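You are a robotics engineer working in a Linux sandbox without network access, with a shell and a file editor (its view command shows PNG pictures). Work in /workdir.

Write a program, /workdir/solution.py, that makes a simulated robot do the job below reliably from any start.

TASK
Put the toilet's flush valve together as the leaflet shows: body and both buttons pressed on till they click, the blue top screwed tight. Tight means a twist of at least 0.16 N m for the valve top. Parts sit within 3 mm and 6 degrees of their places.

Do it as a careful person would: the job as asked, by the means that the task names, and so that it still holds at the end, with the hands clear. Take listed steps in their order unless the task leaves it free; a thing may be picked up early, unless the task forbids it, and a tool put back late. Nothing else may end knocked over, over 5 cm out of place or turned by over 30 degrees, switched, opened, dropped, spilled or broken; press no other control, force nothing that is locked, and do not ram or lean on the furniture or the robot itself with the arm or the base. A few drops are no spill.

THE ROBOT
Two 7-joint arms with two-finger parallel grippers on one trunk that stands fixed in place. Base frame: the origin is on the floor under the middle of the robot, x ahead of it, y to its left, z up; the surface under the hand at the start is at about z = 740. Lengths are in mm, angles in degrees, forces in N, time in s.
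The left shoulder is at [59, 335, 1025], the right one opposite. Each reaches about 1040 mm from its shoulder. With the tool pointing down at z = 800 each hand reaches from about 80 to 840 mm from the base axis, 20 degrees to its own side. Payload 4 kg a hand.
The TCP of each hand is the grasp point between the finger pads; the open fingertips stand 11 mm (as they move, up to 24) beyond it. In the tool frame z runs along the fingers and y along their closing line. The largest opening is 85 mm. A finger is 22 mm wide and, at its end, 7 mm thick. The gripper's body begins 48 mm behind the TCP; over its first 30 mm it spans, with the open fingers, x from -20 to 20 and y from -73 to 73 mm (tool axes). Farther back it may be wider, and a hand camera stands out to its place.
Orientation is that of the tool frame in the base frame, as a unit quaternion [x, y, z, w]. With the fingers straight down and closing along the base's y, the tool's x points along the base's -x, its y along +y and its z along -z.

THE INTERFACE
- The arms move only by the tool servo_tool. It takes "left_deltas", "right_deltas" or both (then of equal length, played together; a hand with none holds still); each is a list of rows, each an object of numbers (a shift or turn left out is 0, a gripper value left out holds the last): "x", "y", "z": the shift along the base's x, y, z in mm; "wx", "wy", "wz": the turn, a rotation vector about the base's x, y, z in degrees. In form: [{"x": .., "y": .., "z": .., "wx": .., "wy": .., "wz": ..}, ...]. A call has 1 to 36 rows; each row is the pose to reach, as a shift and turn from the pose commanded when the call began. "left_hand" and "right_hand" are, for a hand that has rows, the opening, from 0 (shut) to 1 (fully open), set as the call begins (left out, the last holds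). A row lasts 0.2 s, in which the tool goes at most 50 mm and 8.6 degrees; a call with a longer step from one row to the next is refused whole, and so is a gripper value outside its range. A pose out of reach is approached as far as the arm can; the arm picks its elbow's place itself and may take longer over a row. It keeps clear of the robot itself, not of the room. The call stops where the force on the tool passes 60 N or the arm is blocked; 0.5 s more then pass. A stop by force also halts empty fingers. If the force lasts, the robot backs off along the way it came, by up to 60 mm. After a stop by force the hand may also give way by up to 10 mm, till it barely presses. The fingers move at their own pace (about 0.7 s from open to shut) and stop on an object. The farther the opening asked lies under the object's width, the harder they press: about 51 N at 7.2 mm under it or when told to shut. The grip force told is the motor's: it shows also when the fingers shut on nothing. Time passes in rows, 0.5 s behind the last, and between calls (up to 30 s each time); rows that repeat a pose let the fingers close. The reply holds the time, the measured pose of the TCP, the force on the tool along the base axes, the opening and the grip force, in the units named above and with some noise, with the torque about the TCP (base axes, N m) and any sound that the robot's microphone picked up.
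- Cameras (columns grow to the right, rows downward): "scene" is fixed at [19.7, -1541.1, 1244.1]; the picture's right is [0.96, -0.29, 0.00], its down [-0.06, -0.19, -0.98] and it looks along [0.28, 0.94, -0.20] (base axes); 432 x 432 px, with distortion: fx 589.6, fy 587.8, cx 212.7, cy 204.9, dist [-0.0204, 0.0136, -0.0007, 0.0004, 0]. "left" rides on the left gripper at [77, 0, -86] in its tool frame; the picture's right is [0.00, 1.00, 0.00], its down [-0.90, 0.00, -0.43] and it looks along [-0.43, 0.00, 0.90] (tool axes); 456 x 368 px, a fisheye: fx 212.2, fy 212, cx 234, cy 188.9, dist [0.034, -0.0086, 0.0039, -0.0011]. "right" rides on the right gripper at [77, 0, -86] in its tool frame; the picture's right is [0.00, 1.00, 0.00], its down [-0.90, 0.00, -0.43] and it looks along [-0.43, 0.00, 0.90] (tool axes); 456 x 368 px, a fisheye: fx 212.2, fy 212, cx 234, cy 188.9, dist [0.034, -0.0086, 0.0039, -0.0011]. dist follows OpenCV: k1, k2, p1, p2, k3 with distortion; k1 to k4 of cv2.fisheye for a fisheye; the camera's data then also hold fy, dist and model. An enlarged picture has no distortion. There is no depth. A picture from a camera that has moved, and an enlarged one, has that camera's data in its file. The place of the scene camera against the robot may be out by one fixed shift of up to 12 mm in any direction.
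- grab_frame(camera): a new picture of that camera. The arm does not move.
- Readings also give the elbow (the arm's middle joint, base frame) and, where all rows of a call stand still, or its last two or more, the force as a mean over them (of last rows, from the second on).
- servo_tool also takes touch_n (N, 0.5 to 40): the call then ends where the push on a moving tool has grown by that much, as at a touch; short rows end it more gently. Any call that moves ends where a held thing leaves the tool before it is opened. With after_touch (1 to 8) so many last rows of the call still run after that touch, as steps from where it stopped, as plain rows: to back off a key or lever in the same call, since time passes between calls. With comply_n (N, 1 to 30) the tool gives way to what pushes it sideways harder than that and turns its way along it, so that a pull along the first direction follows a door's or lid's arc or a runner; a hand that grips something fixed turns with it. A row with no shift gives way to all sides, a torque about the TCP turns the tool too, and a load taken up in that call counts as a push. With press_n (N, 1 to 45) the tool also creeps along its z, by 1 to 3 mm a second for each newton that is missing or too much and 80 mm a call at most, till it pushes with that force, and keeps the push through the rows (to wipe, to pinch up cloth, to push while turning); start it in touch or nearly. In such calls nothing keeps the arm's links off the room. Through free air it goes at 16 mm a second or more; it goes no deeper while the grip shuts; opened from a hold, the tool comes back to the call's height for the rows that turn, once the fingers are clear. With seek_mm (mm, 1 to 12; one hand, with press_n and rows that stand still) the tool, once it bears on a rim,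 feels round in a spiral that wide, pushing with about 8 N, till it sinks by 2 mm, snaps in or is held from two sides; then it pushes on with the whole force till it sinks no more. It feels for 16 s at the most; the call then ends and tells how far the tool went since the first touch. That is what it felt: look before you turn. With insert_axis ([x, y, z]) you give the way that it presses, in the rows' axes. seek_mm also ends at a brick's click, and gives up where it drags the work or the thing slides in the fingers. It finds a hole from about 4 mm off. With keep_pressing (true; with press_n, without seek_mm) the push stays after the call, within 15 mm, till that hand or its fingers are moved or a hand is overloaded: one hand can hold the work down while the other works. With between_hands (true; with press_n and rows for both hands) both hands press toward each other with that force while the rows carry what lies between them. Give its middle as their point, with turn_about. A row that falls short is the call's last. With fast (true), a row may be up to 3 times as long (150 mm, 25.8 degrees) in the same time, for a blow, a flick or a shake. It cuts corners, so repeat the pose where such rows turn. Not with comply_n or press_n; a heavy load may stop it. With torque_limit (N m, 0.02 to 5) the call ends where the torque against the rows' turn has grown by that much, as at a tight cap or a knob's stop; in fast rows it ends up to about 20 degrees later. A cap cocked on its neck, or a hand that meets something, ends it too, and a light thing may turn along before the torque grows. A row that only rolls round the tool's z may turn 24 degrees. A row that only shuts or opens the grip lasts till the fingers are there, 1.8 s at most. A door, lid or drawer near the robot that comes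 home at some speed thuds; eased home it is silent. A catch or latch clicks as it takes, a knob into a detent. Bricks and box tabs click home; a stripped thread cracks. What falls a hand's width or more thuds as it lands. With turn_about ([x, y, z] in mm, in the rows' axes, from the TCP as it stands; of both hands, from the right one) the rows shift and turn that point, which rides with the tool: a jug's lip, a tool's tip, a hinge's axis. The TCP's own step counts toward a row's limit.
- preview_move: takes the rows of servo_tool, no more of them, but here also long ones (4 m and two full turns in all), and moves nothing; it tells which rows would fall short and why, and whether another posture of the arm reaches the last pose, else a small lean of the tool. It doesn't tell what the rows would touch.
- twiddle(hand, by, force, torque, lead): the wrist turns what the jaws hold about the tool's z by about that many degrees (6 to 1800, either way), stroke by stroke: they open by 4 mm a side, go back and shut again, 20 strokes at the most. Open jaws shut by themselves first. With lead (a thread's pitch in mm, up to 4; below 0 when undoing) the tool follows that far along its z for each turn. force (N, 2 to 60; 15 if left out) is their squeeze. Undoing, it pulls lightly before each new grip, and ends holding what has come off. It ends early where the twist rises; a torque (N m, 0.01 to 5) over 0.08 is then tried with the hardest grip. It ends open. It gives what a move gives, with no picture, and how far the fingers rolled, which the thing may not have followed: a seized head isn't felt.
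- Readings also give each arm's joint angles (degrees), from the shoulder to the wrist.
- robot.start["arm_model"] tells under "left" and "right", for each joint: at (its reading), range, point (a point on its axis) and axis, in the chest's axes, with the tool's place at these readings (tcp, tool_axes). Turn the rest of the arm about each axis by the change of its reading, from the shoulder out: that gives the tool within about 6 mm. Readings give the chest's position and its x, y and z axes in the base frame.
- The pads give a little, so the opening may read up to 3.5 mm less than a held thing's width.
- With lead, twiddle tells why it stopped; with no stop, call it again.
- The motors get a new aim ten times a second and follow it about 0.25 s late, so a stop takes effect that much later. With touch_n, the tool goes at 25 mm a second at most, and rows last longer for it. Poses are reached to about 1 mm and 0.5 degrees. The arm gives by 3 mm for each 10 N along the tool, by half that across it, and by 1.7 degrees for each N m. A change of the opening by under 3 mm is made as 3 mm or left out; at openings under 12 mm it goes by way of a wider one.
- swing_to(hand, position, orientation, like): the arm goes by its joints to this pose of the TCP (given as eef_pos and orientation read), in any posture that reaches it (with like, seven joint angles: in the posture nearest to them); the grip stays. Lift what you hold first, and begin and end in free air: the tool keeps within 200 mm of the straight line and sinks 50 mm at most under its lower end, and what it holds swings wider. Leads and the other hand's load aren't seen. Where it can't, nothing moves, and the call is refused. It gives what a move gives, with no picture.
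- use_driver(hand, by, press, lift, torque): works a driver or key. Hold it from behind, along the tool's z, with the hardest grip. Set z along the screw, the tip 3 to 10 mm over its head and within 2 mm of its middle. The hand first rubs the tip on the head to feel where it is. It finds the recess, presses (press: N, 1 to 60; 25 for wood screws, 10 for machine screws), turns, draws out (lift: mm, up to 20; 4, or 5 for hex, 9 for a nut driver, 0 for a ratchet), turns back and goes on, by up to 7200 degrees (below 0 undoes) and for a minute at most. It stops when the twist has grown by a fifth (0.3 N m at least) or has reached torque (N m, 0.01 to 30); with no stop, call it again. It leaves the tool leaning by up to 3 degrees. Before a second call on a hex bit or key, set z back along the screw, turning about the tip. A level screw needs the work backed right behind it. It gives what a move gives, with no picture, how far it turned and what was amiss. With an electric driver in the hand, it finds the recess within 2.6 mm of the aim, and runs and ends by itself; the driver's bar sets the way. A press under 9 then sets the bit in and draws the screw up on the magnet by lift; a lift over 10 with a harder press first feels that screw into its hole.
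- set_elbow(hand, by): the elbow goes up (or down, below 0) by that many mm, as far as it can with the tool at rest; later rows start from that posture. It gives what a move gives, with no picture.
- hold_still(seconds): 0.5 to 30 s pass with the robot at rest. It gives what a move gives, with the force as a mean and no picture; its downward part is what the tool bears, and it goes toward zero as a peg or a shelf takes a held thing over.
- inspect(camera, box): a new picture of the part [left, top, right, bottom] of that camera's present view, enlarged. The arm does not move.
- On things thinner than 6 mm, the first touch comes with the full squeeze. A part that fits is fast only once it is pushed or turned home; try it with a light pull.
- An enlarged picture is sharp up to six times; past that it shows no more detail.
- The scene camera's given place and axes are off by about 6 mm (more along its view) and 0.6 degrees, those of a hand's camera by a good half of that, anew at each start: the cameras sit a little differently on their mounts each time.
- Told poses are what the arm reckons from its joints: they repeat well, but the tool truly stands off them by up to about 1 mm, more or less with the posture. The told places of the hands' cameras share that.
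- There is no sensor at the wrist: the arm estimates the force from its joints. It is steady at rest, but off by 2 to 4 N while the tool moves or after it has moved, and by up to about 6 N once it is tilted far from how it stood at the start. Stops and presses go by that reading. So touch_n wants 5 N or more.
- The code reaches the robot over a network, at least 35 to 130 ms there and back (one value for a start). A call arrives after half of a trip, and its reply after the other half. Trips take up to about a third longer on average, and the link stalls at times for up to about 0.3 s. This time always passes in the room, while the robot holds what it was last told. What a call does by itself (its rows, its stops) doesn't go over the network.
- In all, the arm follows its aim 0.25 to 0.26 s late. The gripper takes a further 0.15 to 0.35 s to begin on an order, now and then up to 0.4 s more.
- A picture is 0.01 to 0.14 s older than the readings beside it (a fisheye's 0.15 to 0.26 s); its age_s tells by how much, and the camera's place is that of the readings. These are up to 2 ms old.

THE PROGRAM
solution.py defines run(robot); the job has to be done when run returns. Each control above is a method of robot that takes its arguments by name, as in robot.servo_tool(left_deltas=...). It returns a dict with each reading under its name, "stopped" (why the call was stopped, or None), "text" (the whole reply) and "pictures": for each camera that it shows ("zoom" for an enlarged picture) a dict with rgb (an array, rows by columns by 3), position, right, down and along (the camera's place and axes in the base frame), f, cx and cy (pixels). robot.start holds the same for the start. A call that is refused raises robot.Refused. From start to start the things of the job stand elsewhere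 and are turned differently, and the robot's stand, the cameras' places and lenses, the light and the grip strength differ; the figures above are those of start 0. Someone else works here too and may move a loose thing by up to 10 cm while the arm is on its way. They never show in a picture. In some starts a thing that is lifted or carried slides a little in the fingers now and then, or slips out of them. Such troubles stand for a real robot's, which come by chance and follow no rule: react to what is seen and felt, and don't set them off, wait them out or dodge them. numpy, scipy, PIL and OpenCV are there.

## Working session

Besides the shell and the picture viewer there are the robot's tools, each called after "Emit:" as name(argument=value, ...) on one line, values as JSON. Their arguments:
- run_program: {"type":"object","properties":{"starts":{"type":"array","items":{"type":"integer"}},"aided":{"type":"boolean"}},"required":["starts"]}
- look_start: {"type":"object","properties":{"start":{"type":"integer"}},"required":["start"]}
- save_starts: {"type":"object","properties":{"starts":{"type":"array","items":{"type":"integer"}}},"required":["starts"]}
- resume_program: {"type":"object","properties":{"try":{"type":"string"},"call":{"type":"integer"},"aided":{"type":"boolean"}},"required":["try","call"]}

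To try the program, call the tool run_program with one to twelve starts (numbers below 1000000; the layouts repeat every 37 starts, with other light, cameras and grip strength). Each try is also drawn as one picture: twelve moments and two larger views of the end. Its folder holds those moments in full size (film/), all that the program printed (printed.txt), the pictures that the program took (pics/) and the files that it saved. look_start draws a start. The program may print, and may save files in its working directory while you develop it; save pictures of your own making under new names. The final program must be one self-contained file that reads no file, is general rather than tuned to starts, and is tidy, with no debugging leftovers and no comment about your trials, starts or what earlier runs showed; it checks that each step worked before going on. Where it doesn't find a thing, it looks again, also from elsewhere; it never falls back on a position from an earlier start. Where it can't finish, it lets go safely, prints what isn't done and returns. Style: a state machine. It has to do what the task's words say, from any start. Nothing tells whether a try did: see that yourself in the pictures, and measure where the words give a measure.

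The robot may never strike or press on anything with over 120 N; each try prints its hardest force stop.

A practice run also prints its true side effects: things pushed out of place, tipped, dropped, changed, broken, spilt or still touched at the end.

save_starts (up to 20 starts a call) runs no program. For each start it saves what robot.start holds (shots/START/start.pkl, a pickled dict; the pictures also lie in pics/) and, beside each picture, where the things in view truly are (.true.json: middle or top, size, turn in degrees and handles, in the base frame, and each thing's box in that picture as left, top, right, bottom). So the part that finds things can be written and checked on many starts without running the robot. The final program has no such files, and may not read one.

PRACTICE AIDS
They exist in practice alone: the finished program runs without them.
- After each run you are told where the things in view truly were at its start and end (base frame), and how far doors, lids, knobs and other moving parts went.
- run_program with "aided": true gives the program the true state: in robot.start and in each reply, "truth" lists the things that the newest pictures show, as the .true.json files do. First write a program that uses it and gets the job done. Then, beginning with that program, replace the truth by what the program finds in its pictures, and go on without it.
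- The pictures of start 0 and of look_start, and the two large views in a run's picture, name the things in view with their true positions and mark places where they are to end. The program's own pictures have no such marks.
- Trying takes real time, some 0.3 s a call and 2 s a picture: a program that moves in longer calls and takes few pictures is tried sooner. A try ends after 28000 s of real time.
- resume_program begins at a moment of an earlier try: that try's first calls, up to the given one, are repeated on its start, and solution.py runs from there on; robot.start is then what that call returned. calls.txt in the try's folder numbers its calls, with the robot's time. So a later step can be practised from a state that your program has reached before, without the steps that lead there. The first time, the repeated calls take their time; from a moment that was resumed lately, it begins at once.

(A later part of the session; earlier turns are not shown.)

```bash
cd /workdir && cat src/h_job.py
```

```text
# --------------------------------------------------------------------------------------------------------- job

@dataclass(frozen=True)
class Part:
    """How a part is gripped and where it belongs.

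    The fingers read width on it and are sent deeper by squeeze. Set down with a tilt of slack, it rights itself.
    Its seat is a height on the axis of its base; it rests proud of the seat until it is pressed or screwed on.
    """
    shape: Shape
    width: float
    squeeze: float
    heights: tuple
    depths: tuple
    slack: float
    base: Shape = None
    seat: float = 0.0
    proud: float = 0.0

    def grips(self, solid):
        leans = [lean for lean in (0, 20, 45, 60, 75, 90, 120, 135, 150) if abs(lean - solid.tilt) < 58]
        return [Grip(self.width, min(self.width + spare, FULL_OPENING), height, depth, sign * lean,
                     0.5 * (lean / 45) ** 2 + 0.7 * (lean > 0) + 0.3 * (sign * lean > 0) + 0.4 * (spare < 15)
                     + 0.6 * self.heights.index(height) + 0.5 * self.depths.index(depth))
                for lean, spare, height, depth in product(leans, (18, 10), self.heights, self.depths)
                for sign in ((1, -1) if lean else (1,))]


PARTS = [Part(OUTLET, 50.4, 8, (26,), (8,), 10),
         Part(WASHER, 43.5, 5, (5,), (4.5, 3.5), 60, OUTLET, 30),
         Part(TUBE, 19.6, 8, (66, 45), (14, 9, 5), 10, OUTLET, 36),
         Part(FLOAT, 43.9, 4, (26, 17), (12, 7), 24, TUBE, 4),
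         Part(BODY, 57.0, 8, (82, 62), (14, 9), 10, OUTLET, 16, 1.5),
         Part(TOP, 58.0, 8, (12,), (8, 5), 45, BODY, 96.5, 9.2),
         Part(SMALL_BUTTON, 17.8, 8, (11, 8.5, 14, 4, 17), (7, 4), 24, SMALL_STEM, 0, 1.5),
         Part(LARGE_BUTTON, 25.9, 8, (11, 8.5, 14, 4, 17), (7, 4), 30, LARGE_STEM, 0, 1.5)]
SEARCH_ORDER = (FLOAT, WASHER, TOP, OUTLET, BODY, TUBE, LARGE_BUTTON, SMALL_BUTTON)
CENTRED = {OUTLET, WASHER, TUBE, FLOAT, BODY, TOP}
STEMS = (LARGE_STEM, SMALL_STEM)
RESERVED = "the seat of a lost part"
HOLD_GRIPS = [Grip(57.0, 80, 54, 11.5, 86), Grip(57.0, 80, 51, 11.5, 86, 0.3)]
TWIST_GRIP = Grip(58.0, 73, 12, 8)
THREAD_LEAD, TIGHT_TORQUE = 3.0, 0.35
MAX_SETBACKS = 12


class State(Enum):
    SURVEY = "surveying the table"
    CHOOSE = "choosing a grip"
    SEARCH = "searching"
    PICK = "picking up"
    INSERT = "inserting"
    SET_DOWN = "setting down"
    CHECK = "checking"
    PRESS = "pressing"
    HOLD = "holding the valve"
    TIGHTEN = "tightening"
    RECOVER = "recovering"
    FINISH = "finishing"


@dataclass(frozen=True, eq=False)
class Plan:
    """An arm's path to the standoff from a thing, and the grip and pose with which it goes on from there."""
    arm: Arm
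    path: list
    shape: Shape
    grip: Grip
    pose: Pose


class Job:
    """The state machine. Each state is the method of that name: it returns the next state or raises a Setback."""

    def __init__(self, robot):
        self.robot, self.arms = robot, [Arm(robot, "left"), Arm(robot, "right")]
        self.arm, self.holder = self.arms[0], None
        self.scene, self.plan = None, None
        self.todo, self.valve = list(PARTS), set()
        self.setbacks, self.troubled = Counter(), None
        self.tried, self.false_spots, self.last_seen = [], [], {}
        self.clicks_before, self.carries, self.tight = 0, 0, False

    def run(self):
        state = State.SURVEY
        while state is not State.FINISH and self.setbacks[self.part] < MAX_SETBACKS:
            try:
                state = getattr(self, state.name.lower())()
            except (Setback, self.robot.Refused) as trouble:
                print(f"{self.part.shape.name}, {state.value}: {trouble}")
                self.setbacks[self.part] += 4 if state is State.SEARCH else 1
                self.troubled = self.troubled if state is State.RECOVER else state
                state = State.RECOVER
        self.finish()

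    @property
    def part(self):
        return self.todo[0]

    @property
    def things(self):
        return self.scene.things

    @property
    def stack(self):
        return stacked([self.things[key] for key in self.valve & CENTRED])

    @property
    def clicked(self):
        return sum(arm.snaps for arm in self.arms) > self.clicks_before

    # ---- states

    def survey(self):
        """Finds the board and the leaflet, then looks for the parts on each half of the board."""
        pictures = [arm.look() for arm in self.arms]
        clarity, board = find_plate(pictures, board_border(), Pose(np.array([550, 0, BOARD_Z]), np.eye(3)),
                                    [300, 300, 64], np.array([18, 18, 4.0]))
        if clarity < LIKELY:
            for arm in self.arms:
                arm.travel(arm.aim.line(Pose(arm.aim.point + [0, 0, 25], turn(UP, 20 * arm.side) @ arm.aim.frame)))
            raise Setback("the board is not in view")
        _, leaflet = find_plate(pictures, drawing_borders(), Pose(board.world([220, -130, -8]), board.frame),
                                [90, 160, 21], np.array([8, 8, 3.0]))
        self.scene = scene = Scene([arm.chain.shoulder for arm in self.arms], board, leaflet)
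        pictures = []
        for arm in self.arms:
            centre = board.world([0, 165 * arm.side, 0])
            self.view(centre, 340, [arm])
            pictures.append(arm.look())
            arm.gain = white_balance(pictures[-1], scene.board)
            _, scene.board = find_plate(pictures, board_border(), scene.board, [12, 12, 3], np.array([4, 4, 1.0]))
            self.scan(centre, SEARCH_ORDER)
        _, scene.leaflet = find_plate(pictures, drawing_borders(), leaflet, [24, 24, 6], np.array([6, 6, 2.0]))
        return State.CHOOSE

    def choose(self):
        """Plans how to take the next part: straight to its seat if possible, or else to a better spot first."""
        if len(self.valve) == 1 and not self.scene.handy(self.things[OUTLET].foot):
            self.todo, self.valve = list(PARTS), set()
        shape = self.part.shape
        solid = self.things.get(shape)
        if self.part.base in STEMS and self.part.base not in self.things:
            return State.CHECK
        if solid is None:
            return State.SEARCH
        if shape is OUTLET and solid.tilt < 5 and self.scene.handy(solid.foot):
            return self.advance()
        for goals in (self.seat_goals(), self.spare_goals(solid.middle)):
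            self.plan = goals and self.plan_reach(shape, self.part.grips(solid), self.stances(),
                                                  lambda stance: self.can_deliver(stance, goals))
            if self.plan:
                return State.PICK
        self.forget(shape)
        raise Setback("no arm can take it")

    def search(self):
        """Looks for the part from place after place, beginning where it was last."""
        shape, board = self.part.shape, self.scene.board
        last = self.last_seen.get(shape, board.point) * LEVEL + BOARD_Z * UP
        places = board.world(lattice([110, 320, 0], [110, 160, 1]))
        for centre in [last, *sorted(places, key=lambda place: length(place - last))]:
            self.view(centre, 300)
            self.scan(centre, [shape])
            if shape in self.things:
                return State.CHOOSE
        raise Setback("it is nowhere to be seen")

    def pick(self):
        part = self.part
        arm = self.reach(self.plan)
        solid = self.forget(part.shape)
        arm.grip(part.width - part.squeeze)
        if not arm.pinching or arm.opening > part.width + 3:
            self.release(arm, solid)
            raise Setback("the fingers did not close on it")
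        held = arm.pose.take(solid)
        arm.held, self.carries = held.moved(held.middle * [0, -1, 0]), 0
        self.things.pop(RESERVED, None)
        lifted = self.scene.lift(self.stance(arm))
        arm.step(lifted.pose if lifted else arm.aim.shifted(24 * UP))
        if not arm.pinching:
            raise Setback("it slipped out of the fingers")
        return State.INSERT

    def insert(self):
        """Carries the part to the valve, looks where its seat is and lowers it there."""
        arm, part = self.arm, self.part
        self.carries += 1
        way = self.carries <= 4 and self.scene.delivery(self.stance(arm), self.seat_goals())
        if not way:
            return State.SET_DOWN
        self.go(arm, way[0])
        if self.locate() > 15:
            raise Setback("the valve has moved")
        self.lower(self.seat_goals()[0])
        self.valve.add(part.shape)
        self.troubled = None
        return State.CHECK

    def set_down(self):
        """Sets the part on a free spot, from where it can be gripped anew."""
        arm, shape = self.arm, self.part.shape
        load = arm.pose.place(arm.held)
        way = self.scene.delivery(self.stance(arm), self.spare_goals(load.middle))
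        if not way:
            self.put_down_here(arm)
            raise Setback("there is no way to a free spot")
        self.go(arm, way[0])
        self.lower(way[1])
        self.setbacks[self.part] += 1
        self.observe(shape, 20)
        return State.CHOOSE

    def check(self):
        """Looks whether the part is on its seat; after a setback, from a fresh viewpoint."""
        part, shape = self.part, self.part.shape
        if self.troubled:
            self.view(self.stack.at(self.stack.shape.height), 200)
        self.things.pop(RESERVED, None)
        self.locate(doubted=shape)
        if shape in self.things and shape not in self.valve:
            return State.CHOOSE
        expected = Solid(shape, self.seat_goals()[0].spot, UP)
        seen = find_upright(self.arm.zoom(expected.middle, shape.size + 20), expected, 5,
                            self.scene.neighbours(shape, expected.middle), rise=4 + part.proud / 2)
        offset = seen.foot - expected.foot
        if seen.score > LIKELY and length(offset * LEVEL) < 4.5 and -part.proud - 5 < offset[2] < 5 and seen.tilt < 7:
            self.things[shape] = expected.moved(offset * LEVEL + min(offset[2] + 2, 0) * UP * (shape is TOP))
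            self.valve.add(shape)
            if shape is TOP:
                return self.advance() if self.tight and offset[2] < 2.5 - part.proud else State.HOLD
            return State.PRESS if part.proud and not self.clicked else self.advance()
        if not self.troubled:
            raise Setback("it does not seem to be on its seat")
        self.valve.discard(shape)
        self.forget(shape)
        self.things.update({shape: seen} if seen.score > SURE else {RESERVED: replace(expected, score=1.0)})
        return State.CHOOSE

    def press(self):
        """Pushes on the part with the fingertips, harder and harder, until it clicks."""
        shape = self.part.shape
        opening = 42 if shape is BODY else 0
        arm = self.reach(self.plan_reach(shape, [Grip(opening, opening, shape.height, -5)], self.stances()))
        start = arm.aim
        harder = arm.feel(start.backed(-13))
        while harder and not self.clicked and length(arm.aim.point - start.point) < 30:
            harder = arm.push(2.0, start.point)
        arm.step(standoff(start, self.things[shape]))
        if not self.clicked:
            raise Setback("it did not click")
        self.troubled = None
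        return State.CHECK

    def hold(self):
        """One hand takes the valve's body from the side, so that the other can turn the top."""
        arm = self.reach(self.plan_reach(BODY, HOLD_GRIPS, self.stances(), self.plan_twist))
        self.holder = arm
        arm.grip(HOLD_GRIPS[0].width - 8)
        if not arm.pinching:
            raise Setback("the fingers did not close on the body")
        return State.TIGHTEN

    def tighten(self):
        """Screws the top down until the twist rises; if that has come before its seat, the top is undone first."""
        arm = self.reach(self.plan_twist(self.holder.stance))
        if self.tight:
            self.setbacks[self.part] += 3
            arm.screw(-360, -THREAD_LEAD, 2 * TIGHT_TORQUE)
        arm.grip(TWIST_GRIP.width - 3)
        arm.feel(arm.aim.backed(-4), 5)
        self.tight = any(arm.screw(1500, THREAD_LEAD, TIGHT_TORQUE) for _ in range(3))
        self.release(arm, self.things[TOP])
        if not self.tight:
            raise Setback("the twist did not rise")
        holder, self.holder = self.holder, None
        self.release(holder, self.things[BODY])
        self.park(holder)
        self.troubled = None
        return State.CHECK

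    def recover(self):
        """Takes stock of the hands after a setback, frees them and tells where to go on."""
        for arm in self.arms:
            arm.pause()
            if arm.held is not None and not arm.pinching:
                self.last_seen[arm.held.shape], arm.held = arm.pose.point, None
            elif arm.held is None and (arm.pinching or arm is self.holder):
                self.release(arm)
        self.holder = None
        if self.arm.held is not None:
            return State.INSERT
        if self.troubled is State.SURVEY:
            return State.SURVEY
        at_valve = self.troubled in (State.INSERT, State.CHECK, State.PRESS, State.HOLD, State.TIGHTEN)
        return State.CHECK if at_valve and self.part.base else State.CHOOSE

    def finish(self):
        """Lets go of everything, takes the hands away and tells what is not done."""
        for arm in sorted(self.arms, key=lambda arm: arm.pose.point[2], reverse=True) if self.scene else ():
            try:
                if arm.held is not None:
                    self.put_down_here(arm)
                elif arm.pinching:
                    self.release(arm)
                self.park(arm)
            except (Setback, self.robot.Refused) as trouble:
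                print(f"{State.FINISH.value}: {trouble}")
        left = ", ".join(part.shape.name for part in self.todo)
        print(f"Not done: {left}." if left else "The valve is assembled.")

    def advance(self):
        """Notes the part as being on its seat and goes on to the next."""
        part = self.todo.pop(0)
        height = self.things[part.base].foot[2] + part.seat if part.base else BOARD_Z
        self.things[part.shape] = Solid(part.shape, self.things[part.shape].foot * LEVEL + height * UP, UP)
        self.valve.add(part.shape)
        self.tried, self.troubled, self.clicks_before = [], None, sum(arm.snaps for arm in self.arms)
        return State.CHOOSE if self.todo else State.FINISH

    # ---- looking

    def view(self, target, distance, arms=None):
        """Brings the camera of the handier arm over a target."""
        for arm in arms or sorted(self.arms, key=lambda arm: length(target - arm.chain.shoulder)
                                  - 80 * (arm is self.arm)):
            if path := self.scene.vantage(self.stance(arm), target, distance):
                self.go(arm, path)
                return arm.calibrate()
        raise Setback("no arm can look there")

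    def scan(self, centre, shapes):
        """Looks more closely at the likeliest spots in view for each shape, and keeps the best matches."""
        scene, overview = self.scene, self.arm.zoom(centre, 0.63 * length(self.arm.pose.world(CAMERA_AT) - centre))
        ground = scene.board.world(lattice([220, 440, 0], [4, 4, 1]) + [36, 0, 0])
        weights = (scene.off_leaflet(ground) > 0) * (1 - 0.6 * ramp(scene.off_board(ground), 50, 120))
        for shape in shapes:
            spots = ground + min(shape.height / 2, 20) * UP
            known = [solid for key, solid in self.things.items() if key in self.valve or solid.score > SURE]
            scores = weights * likelihood(overview, shape, spots, known)
            scores *= scores > (0.5 if shape.size > 20 else 0.1)
            for spot in (spot for key, spot in self.false_spots if key is shape):
                scores[length((spots - spot) * LEVEL) < shape.size] /= 2
            for spot in spots[peaks(scores, spots, 4, 1.2 * shape.size)]:
                best = self.things[shape].score if shape in self.things else LIKELY
                if best > SURE:
                    break
                solid = find_loose(self.arm, scene, shape, spot, 0.8 * shape.size + 6)
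                if solid.score > best:
                    self.things[shape] = solid
                else:
                    self.false_spots.append((shape, spot))

    def observe(self, shape, reach):
        """Looks again at a loose part and tells how far it is from where it was thought to be."""
        known = self.forget(shape)
        seen = find_loose(self.arm, self.scene, shape, known.middle, reach, [known])
        if seen.score < (FAINT if length(seen.middle - known.middle) < 5 else LIKELY):
            raise Setback("it is not where it was")
        self.things[shape] = seen
        return length(seen.middle - known.middle) + angle(seen.axis, known.axis)

    def locate(self, doubted=None):
        """Finds the valve, without counting on a doubted part, and tells how far it has moved."""
        arm, sure = self.arm, self.valve & CENTRED - {doubted}
        known = seen = stacked([self.things[key] for key in sure])
        others = [self.things[key] for key in self.valve - sure - set(STEMS)]
        others += [arm.pose.place(arm.held)] if arm.held is not None else []
        for reach in (6, 120, 12):
            guess = known.moved((seen.foot - known.foot) * LEVEL * (reach == 12))
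            seen = find_upright(arm.zoom(guess.middle, known.shape.size + reach), guess, reach, others)
            shift = (seen.at(known.shape.height) - known.at(known.shape.height)) * LEVEL
            if reach < 120 and seen.score > (FAINT if length(shift) < 3 else LIKELY):
                break
        else:
            raise Setback("the valve is not in sight")
        self.things.update({key: self.things[key].moved(shift) for key in self.valve})
        if self.part.base in STEMS and self.part.shape not in self.valve:
            stems = find_stems(arm.zoom(self.things[TOP].at(TOP.height), 40), self.things[TOP], others)
            if stems[0].score > LIKELY:
                self.things.update(zip(STEMS, stems))
                self.valve.update(STEMS)
            elif self.part.base not in self.valve:
                raise Setback("the stems are not in sight")
        return length(shift)

    def forget(self, shape):
        """Takes a thing out of the scene, keeping its place as the one to search first."""
        solid = self.things.pop(shape, None)
        if solid is not None:
            self.last_seen[shape] = solid.middle
        return solid

    # ---- planning

    def partner(self, arm):
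        return self.arms[arm is self.arms[0]]

    def stance(self, arm):
        """An arm's stance beside the other one, which will be parked unless it holds the valve."""
        other = self.partner(arm)
        return replace(arm.stance, other=other.stance if other is self.holder else other.parked)

    def stances(self):
        return [self.stance(arm) for arm in self.arms]

    def valve_height(self):
        return max(self.things[key].at(key.height)[2] for key in self.valve)

    def seat_goals(self):
        part = self.part
        if part.base is None:
            return []
        spot = self.things[part.base].foot + (part.seat + part.proud) * UP
        return [Goal(spot, self.valve_height() + TRAVEL_ROOM + 2 - spot[2],
                     self.things[TOP] if part.base in STEMS else self.stack)]

    def spare_goals(self, near):
        part = self.part
        slacks = {0: 0.0, part.slack / 2: 0.3, part.slack: 0.6, 90: 3.0}
        return [Goal(spot, 25, None, slack, cost + slacks[slack]) for slack in slacks
                for cost, spot in self.scene.free_spots(part.shape, near, 20 if part.shape is OUTLET else 250)]

    def can_deliver(self, stance, goals):
        """Whether the part, gripped in this stance, can be lifted and brought to one of the goals."""
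        gone = {key: self.things.pop(key) for key in (self.part.shape, RESERVED) if key in self.things}
        lifted = self.scene.lift(replace(stance, held=stance.pose.take(gone[self.part.shape])))
        way = lifted and self.scene.delivery(lifted, goals, 0.2)
        self.things.update(gone)
        return way

    def plan_reach(self, shape, grips, stances, allows=bool):
        """The easiest way to a grip on a thing whose stance allows what is to follow; grips that failed come last."""
        options = []
        for stance in stances:
            grasps = [(cost + 2 * sum(pose.gap(tried) < 70 for tried in self.tried), stance, grip, pose)
                      for cost, grip, pose in self.scene.grasps(stance, shape, grips)]
            options += cheapest([(grasp[0], (grasp[0], grasp[1:])) for grasp in grasps], 14)
        for stance, grip, pose in cheapest(options, len(options)):
            way = self.scene.route(replace(stance, opening=grip.opening), standoff(pose, self.things[shape]))
            there = way and self.scene.follow(way[1], way[1].pose.line(pose), GRAZE)
            if there and allows(replace(there, opening=grip.width)):
                return Plan(stance.arm, way[0], shape, grip, pose)
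        return None

    def plan_twist(self, holding):
        return self.plan_reach(TOP, [TWIST_GRIP], [replace(self.partner(holding.arm).parked, other=holding)])

    # ---- moving

    def park(self, arm):
        """Takes an arm aside, or well up on the way there, and swings it into its usual posture if need be."""
        parked, stance = arm.parked, replace(arm.stance, other=self.partner(arm).stance)
        if arm.aim.gap(parked.pose) > 10:
            high = arm.aim.shifted(max(1010 - arm.aim.point[2], 0) * UP)
            ways = (self.scene.route(stance, pose) for pose in [*high.line(parked.pose)[::-1], high])
            way = next(filter(None, ways), None)
            if way is None:
                raise Setback(f"the {arm.name} arm has no way aside")
            arm.travel(way[0])
        if arm.aim.gap(parked.pose) > 10 or abs(arm.joints - parked.joints).max() > 30:
            arm.swing(parked)

    def go(self, arm, path):
        if self.partner(arm) is not self.holder:
            self.park(self.partner(arm))
        self.arm = arm
        arm.travel(path)

    def reach(self, plan):
        """Follows a plan to its standoff, looks at the thing again and brings the open fingers round it."""
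        if plan is None:
            raise Setback("no arm can get there")
        arm, shape, grip = plan.arm, plan.shape, plan.grip
        arm.grip(grip.opening)
        self.tried.append(plan.pose)
        self.go(arm, plan.path)
        moved = self.locate() if shape in self.valve else self.observe(shape, 12)
        pose = grip.pose(self.things[shape], plan.pose.frame[:, 1])
        if moved > 15 or self.scene.grip_room(arm.stance, shape, grip, [pose])[0] < GRAZE - 1:
            raise Setback("it lies otherwise than it seemed")
        arm.step(standoff(pose, self.things[shape]).backed(-15))
        if arm.feel(pose) and arm.feel(pose) and length(arm.pose.point - pose.point) > 2:
            arm.step(standoff(pose, self.things[shape]))
            raise Setback("the fingers met something")
        return arm

    def lower(self, goal):
        """Looks how the load sits in the fingers, lowers it onto a goal, lets go and backs off."""
        arm, side = self.arm, self.arm.aim.frame[:, 1]
        arm.step(goal.over(goal.pose(arm.held, side)))
        arm.held = find_load(arm)
        pose = goal.pose(arm.held, side)
        if not arm.pinching or self.scene.release_room(arm.stance, [pose])[0] < 2 * GRAZE:
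            raise Setback("it has shifted in the fingers")
        arm.step(goal.over(pose))
        arm.feel(pose.shifted(-6 * UP))
        if goal.target and arm.pinching and arm.pose.point[2] > pose.point[2] + 3.5:
            arm.seek()
            arm.feel(Pose(arm.aim.point * LEVEL + (pose.point[2] - 6) * UP, pose.frame))
        if not arm.pinching or arm.pose.point[2] > pose.point[2] + 3.5:
            arm.step(arm.aim.shifted((goal.over(pose).point - arm.aim.point) * UP))
            raise Setback("it did not come to rest at its place")
        pose = pose.shifted((arm.pose.point - pose.point) * LEVEL)
        load = self.things[arm.held.shape] = pose.place(arm.held)
        self.release(arm, load, goal.target or load)

    def release(self, arm, *solids):
        """Opens the fingers and backs off from the solids."""
        arm.held = None
        arm.grip(max(arm.opening, self.part.width if solids else 0) + RELEASE)
        arm.step(standoff(arm.aim, *solids) if solids else arm.aim.backed(70))

    def put_down_here(self, arm):
        """Lowers the load straight down until it rests on something, and lets go."""
        load = arm.pose.place(arm.held)
        arm.feel(arm.aim.shifted((TABLE_Z - 3 - load.skin[:, 2].min()) * UP))
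        load = arm.pose.place(arm.held)
        self.last_seen[load.shape] = load.middle
        self.release(arm, load)


def run(robot):
    Job(robot).run()
```

```bash
cd /workdir && cat src/a_base.py src/b_shapes.py src/c_hand.py
```

```text
"""Assembles a toilet's flush valve with two arms and their hand cameras.

The parts are solids of revolution. They are found by fitting their profiles to the edges and colours in the
pictures, and moved along paths that are checked against a model of the arms and of everything on the table.
A state machine (Job) takes one part after the other through pick, insert, check and press or tighten.
Lengths are in mm, angles in degrees, forces in N.
"""
from collections import Counter
from dataclasses import dataclass, field, replace
from enum import Enum
from functools import cached_property, lru_cache
from itertools import product

import cv2
import numpy as np
from scipy.spatial import cKDTree
from scipy.spatial.distance import cdist
from scipy.spatial.transform import Rotation

UP = np.array([0.0, 0.0, 1.0])
LEVEL = np.array([1.0, 1.0, 0.0])
DOWN = np.diag([-1.0, 1.0, -1.0])
TABLE_Z = 740.0
BOARD_Z = 748.0
BOARD_HALF = np.array([145.0, 280.0])


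class Setback(Exception):
    """A step did not work."""


# ---------------------------------------------------------------------------------------------------- geometry

def length(v):
    return np.linalg.norm(v, axis=-1)


def unit(v):
    v = np.asarray(v, float)
    return v / np.maximum(length(v)[..., None], 1e-9)


def rotation_of(vector):
    return Rotation.from_rotvec(vector, degrees=True).as_matrix()


def turn(axis, degrees):
    return rotation_of(unit(axis) * degrees)


def turn_between(start, end):
    """The rotation vector that takes one orientation to another."""
    return Rotation.from_matrix(end @ start.T).as_rotvec(degrees=True)


def angle(a, b):
    return np.degrees(np.arccos(np.clip(unit(a) @ unit(b), -1, 1)))


def heading(degrees):
    return np.array([np.cos(np.radians(degrees)), np.sin(np.radians(degrees)), 0.0])


def across(axis):
    """A unit vector square to the axis; level unless the axis is upright."""
    side = np.cross(UP, axis)
    return unit(side if length(side) > 1e-3 else np.cross([1.0, 0.0, 0.0], axis))


def axes_of(z, y):
    """The frame with this z axis whose y axis lies nearest to y."""
    x = unit(np.cross(y, z))
    return np.column_stack([x, np.cross(z, x), z])


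def ramp(x, low, high):
    return np.clip((x - low) / (high - low), 0, 1)


def outside(*gaps):
    """The distance to a box, from how far a point lies beyond each pair of its faces; below zero inside."""
    gaps = np.array(gaps)
    return np.sqrt((np.maximum(gaps, 0) ** 2).sum(0)) + np.minimum(gaps.max(0), 0)


def segment(a, b, step):
    """Points spread evenly between two points, and the direction at each."""
    a, b = np.asarray(a, float), np.asarray(b, float)
    count = max(1, round(length(b - a) / step))
    return a + (np.arange(count)[:, None] + 0.5) / count * (b - a), np.tile(unit(b - a), (count, 1))


def circle(radius, height, step):
    """Points spread evenly round a circle about the z axis, and the direction at each."""
    angles = np.linspace(0, 2 * np.pi, max(12, round(2 * np.pi * radius / step)), endpoint=False)
    c, s, zero = np.cos(angles), np.sin(angles), np.zeros_like(angles)
    return np.column_stack([radius * c, radius * s, zero + height]), np.column_stack([-s, c, zero])


def join(curves):
    return tuple(np.concatenate(column) for column in zip(*curves))


def lattice(reaches, steps):
    """A grid about zero."""
    ticks = [np.arange(-(reach // step), reach // step + 1) * step for reach, step in zip(reaches, steps)]
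    return np.stack(np.meshgrid(*ticks, indexing="ij"), -1).reshape(-1, len(ticks)).astype(float)


def peaks(scores, places, count, apart):
    """The indices of the best positive scores whose places lie apart."""
    scores, found = scores.copy(), []
    while len(found) < count and scores.max() > 0:
        found.append(scores.argmax())
        scores[length(places - places[found[-1]]) < apart] = 0
    return found


@dataclass(frozen=True, eq=False)
class Pose:
    """A point and three axes, the columns of frame."""
    point: np.ndarray
    frame: np.ndarray

    @property
    def along(self):
        return self.frame[:, 2]

    def world(self, points):
        return self.point + np.asarray(points) @ self.frame.T

    def local(self, points):
        return (points - self.point) @ self.frame

    def place(self, solid):
        """A solid that is given in these axes, in the base frame."""
        return solid.moved(self.point, self.frame)

    def take(self, solid):
        """A solid that is given in the base frame, in these axes."""
        return solid.moved(-self.point @ self.frame, self.frame.T)

    def shifted(self, shift):
        return Pose(self.point + shift, self.frame)

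    def backed(self, distance):
        return self.shifted(-distance * self.along)

    def gap(self, other):
        """How far apart two poses are, a degree counting as two millimetres."""
        return length(other.point - self.point) + 2 * length(turn_between(self.frame, other.frame))

    def line(self, end, long_way=False):
        """Poses one row apart up to the end; the turn about the vertical may go the long way round."""
        _, _, z, w = Rotation.from_matrix(end.frame @ self.frame.T).as_quat()
        twist = (np.degrees(2 * np.arctan2(z, w)) + 180) % 360 - 180
        twist -= np.copysign(360, twist) * long_way
        lean, shift = turn_between(self.frame, turn(UP, -twist) @ end.frame), end.point - self.point
        count = int(max(length(shift) / 42, np.hypot(twist, length(lean)) / 8)) + 1
        return [Pose(self.point + share * shift, turn(UP, share * twist) @ rotation_of(share * lean) @ self.frame)
                for share in np.arange(1, count + 1) / count]


# ------------------------------------------------------------------------------------------------------- parts

ORANGE, YELLOW, BLUE, WHITE, GREY, DARK = range(6)


class Shape:
    """A solid of revolution. A profile lists corners as radius, height and the colour of the face that follows."""

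    def __init__(self, name, *profiles):
        self.name, self.profiles = name, profiles
        self.corners = np.array([corner[:2] for profile in profiles for corner in profile], float)
        self.faces = [(np.array(a[:2], float), np.array(b[:2], float), a[2] if len(a) > 2 else None)
                      for profile in profiles for a, b in zip(profile, profile[1:] + profile[:1]) if a[0] or b[0]]
        self.radius, self.height = self.corners.max(axis=0)
        self.size = np.hypot(self.radius, self.height / 2)
        walls = {a[0] for a, b, _ in self.faces if a[0] == b[0] and b[1] > a[1]}
        self.cylinders = [(r, self.corners[self.corners[:, 0] > r - 2, 1].max()) for r in sorted(walls)]

    def outline(self, eye):
        """Rims and silhouette lines for an eye in the shape's x-z plane."""
        step = self.size / 14
        curves = [circle(r, h, step) for r, h in self.corners if r > 0]
        for a, b, _ in self.faces:
            if a[0] == b[0] < eye[0] and b[1] - a[1] > 2:
                x = a[0] ** 2 / eye[0]
                y = np.sqrt(a[0] ** 2 - x ** 2)
                curves += [segment([x, side, a[1]], [x, side, b[1]], step / 2) for side in (y, -y)]
        return join(curves)

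    @cached_property
    def paint(self):
        """Points on the coloured faces, with their normals and colours."""
        step, rings = self.size / 5, []
        for a, b, colour in self.faces:
            for (r, h), (dr, dh) in zip(*segment(a, b, step)) if colour is not None else ():
                points = circle(r, h, step)[0]
                rings.append((points, dh * unit(points * LEVEL) - dr * UP, np.full(len(points), colour)))
        return join(rings)

    @cached_property
    def skin(self):
        """Points on the outer rims and walls and the middle of the foot, for checks of clearance."""
        hull = cv2.convexHull(np.float32(np.vstack([self.corners, [[0, 0]]]))).reshape(-1, 2)
        rims = [a for a in hull if a[0] > 0]
        rims += [p for a, b, _ in self.faces if b[1] - a[1] > 15 for p in segment(a, b, 15)[0]]
        return np.vstack([np.zeros(3), *(circle(r, h, 12)[0] for r, h in rims)])


@dataclass(frozen=True, eq=False)
class Solid:
    """A shape at a place: the middle of its foot and the direction from there to its top."""
    shape: Shape
    foot: np.ndarray
    axis: np.ndarray
    score: float = 0.0

    def at(self, height):
        return self.foot + height * self.axis

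    @property
    def middle(self):
        return self.at(self.shape.height / 2)

    @property
    def tilt(self):
        return angle(self.axis, UP)

    @cached_property
    def pose(self):
        return Pose(self.foot, axes_of(self.axis, across(self.axis)))

    @cached_property
    def skin(self):
        return self.pose.world(self.shape.skin)

    def moved(self, shift, rotation=np.eye(3)):
        return replace(self, foot=rotation @ self.foot + shift, axis=rotation @ self.axis)

    def set_on(self, spot):
        """The solid with its middle over a spot and its lowest point at the spot's height."""
        return self.moved(spot - [*self.middle[:2], self.skin[:, 2].min()])

    def distance(self, points):
        """Distance from points to the stack of cylinders that holds the solid; below zero inside."""
        offset = points - self.foot
        h = offset @ self.axis
        r = np.sqrt(np.maximum((offset ** 2).sum(-1) - h ** 2, 0))
        return np.min([outside(r - radius, np.maximum(h - top, -h)) for radius, top in self.shape.cylinders], axis=0)

    def hides(self, points, eye):
        """Which points have a face of this solid between them and the eye."""
        start, ray = self.pose.local(points), unit(eye - points) @ self.pose.frame
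        rise = np.where(abs(ray[:, 2:]) < 1e-4, 1e-4, ray[:, 2:])
        (r, h), (dr, dh) = np.array([(a, b - a) for a, b, _ in self.shape.faces]).transpose(1, 2, 0)
        t, dt = (h - start[:, 2:]) / rise, dh / rise
        x, y = start[:, :1] + t * ray[:, :1], start[:, 1:2] + t * ray[:, 1:2]
        dx, dy = dt * ray[:, :1], dt * ray[:, 1:2]
        a, b, c = dx * dx + dy * dy - dr * dr + 1e-12, x * dx + y * dy - r * dr, x * x + y * y - r * r
        square = b * b - a * c
        share = (-b + np.sqrt(abs(square)) * np.array([1, -1])[:, None, None]) / a
        reach = t + share * dt
        hit = (square >= 0) & (share > -1e-6) & (share < 1 + 1e-6) & (reach > 0.4)
        return (hit & (reach < length(eye - points)[:, None])).any(axis=(0, 2))


def stacked(solids):
    """Upright solids on one axis, as one."""
    foot = min((solid.foot for solid in solids), key=lambda foot: foot[2])
    profiles = [[(r, h + solid.foot[2] - foot[2], *colour) for r, h, *colour in profile]
                for solid in solids for profile in solid.shape.profiles]
    return Solid(Shape("valve", *profiles), foot, UP)


def button(name, radius, bore, dot):
    return Shape(name, [(0, 11), (bore, 11, DARK), (bore, 1.2), (bore + 1.2, 0), (radius, 0.2), (radius, 15.8),
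                        (radius - 1.2, 17), (dot, 17.2, BLUE), (0, 17.2)])


def stem(name, radius):
    return Shape(name, [(0, 0), (radius, 0, WHITE), (radius, 9), (radius - 1, 10, WHITE), (0, 10)])


OUTLET = Shape("outlet", [(17, 0), (39.8, 0), (40.3, 1.5, DARK), (40.3, 10.3), (39.5, 12, DARK), (31, 12),
                          (31, 15.5, WHITE), (25.2, 16, WHITE), (25.2, 28.5), (23.7, 30, WHITE), (17, 29.8)],
               [(0, 26), (4, 26, WHITE), (4, 70.5), (2.5, 72), (0, 72)])
WASHER = Shape("washer", [(5.4, 0, ORANGE), (21.9, 0.3, ORANGE), (21.9, 5.7, ORANGE), (5.4, 6), (4.6, 5.2), (4.6, 0.8)])
TUBE = Shape("tube", [(7, 0, DARK), (18, 0.2), (18, 3.6, GREY), (10, 4, GREY), (10, 82.8), (8.8, 84), (7, 84, DARK)])
FLOAT = Shape("float", [(12.2, 0, YELLOW), (22, 0.2, YELLOW), (22, 17.3, YELLOW), (22, 33.7, YELLOW), (12.2, 34),
                        (10.7, 32.5), (10.7, 1.5)])
BODY = Shape("body", [(27, 0), (28.8, 0, WHITE), (28.8, 15), (28.8, 33, WHITE), (28.8, 60, BLUE), (28.8, 66, WHITE),
                      (28.8, 96), (24.8, 96, WHITE), (24.8, 107), (23.8, 108), (22, 108), (22, 93), (25.7, 93),
                      (25.7, 1.3)])
TOP = Shape("top", [(0, 16, BLUE), (25.5, 16), (25.5, 1.5), (27, 0), (29.3, 0.2, BLUE), (29.3, 17.6), (28, 18.9, BLUE),
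                    (0, 19)])
LARGE_BUTTON = button("large button", 13, 6.2, 5.8)
SMALL_BUTTON = button("small button", 9, 3.9, 4.0)
LARGE_STEM = stem("large stem", 6)
SMALL_STEM = stem("small stem", 3.65)
PEG = Shape("peg", [(0, 0), (5, 0), (5, 16), (0, 16)])


# -------------------------------------------------------------------------------------------------------- hand

CAMERA_AT = np.array([77.0, 0.0, -86.0])
CAMERA_ALONG = np.array([-0.43, 0.0, 0.9])
FULL_OPENING = 85.0
LINK = 57.15


def link_angle(opening):
    return np.arcsin((opening / 2 - 5.3) / LINK)


def tip_reach(opening):
    """How far the fingertips stand beyond the TCP."""
    return LINK * np.cos(link_angle(opening)) - 32.6


@lru_cache(maxsize=None)
def hand_balls(opening):
    """The hand in its tool frame, as balls: x, y, z, radius and the room that each is to keep."""
    half, tip = opening / 2, tip_reach(opening)
    swing = link_angle(FULL_OPENING) - link_angle(opening) - 0.12
    inner_joint, outer_joint = np.array([half + 7.4, tip - 44.3]), np.array([half + 25.3, tip - 50.8])
    knuckle = np.array([30.6, -83.5]) + 31.7 * np.array([np.cos(swing), np.sin(swing)])
    finger = [(x, half + 3.5, z, 3.5, 0) for x in (-7.5, 0, 7.5) for z in tip - np.linspace(3.5, 34, 6)]
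    finger += [(0, half + 7.5, tip - back, 7, 0) for back in (14, 24, 34)]
    finger += [(x, *p, 7.5, 1) for x in (-12, 0, 12) for p in np.linspace(inner_joint, [12.7, -77], 5)]
    finger += [(x, *p, 8.5, 1) for x in (-6, 6) for p in np.linspace(outer_joint, knuckle, 4)]
    finger += [(0, *(inner_joint + outer_joint) / 2 + [0, 4], 10, 1)]
    finger += [(x, 5, -59, 10.5, 0) for x in (-10, 10)] + [(0, 3, -72, 21, 0)]
    finger += [(x, 20, -88, 21, 2) for x in (-17, 17)] + [(62, 24, -165, 25, 6)]
    palm = [(0, 0, z, 45, 4) for z in (-120, -160, -200)] + [(-40, 0, z, 22, 4) for z in (-100, -115)]
    palm += [(72, 0, -98, 28, 4), (50, 0, -125, 25, 4)]
    return np.array(finger + [(x, -y, *rest) for x, y, *rest in finger] + palm)


def pad_outline(opening):
    """The edges of the finger pads that the hand's camera sees, in the tool frame."""
    tip = tip_reach(opening) + 0.7
    corner = np.array([6.1, 0, tip - 4.7]) + 4.7 * unit([86 + tip, 0, 66])
    lines = [([-10.85, 0, tip - 36], [-10.85, 0, tip - 5]), ([6, 0, tip], [-6, 0, tip]), (corner, corner + [0, 6, 0]),
             ([10.85, 1.6, tip - 36], [10.85, 1.6, tip - 5]), ([10.85, 6.65, tip - 36], [10.85, 6.65, tip - 5]),
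             ([10.85, 2, tip - 37.3], [10.85, 6.5, tip - 37.3])]
    inner = [0, opening / 2 - 0.07, 0]
    return join([segment(a * [1, side, 1], b * [1, side, 1], length(a - b) / 12)
                 for a, b in np.array(lines) + inner for side in (1, -1)])
```

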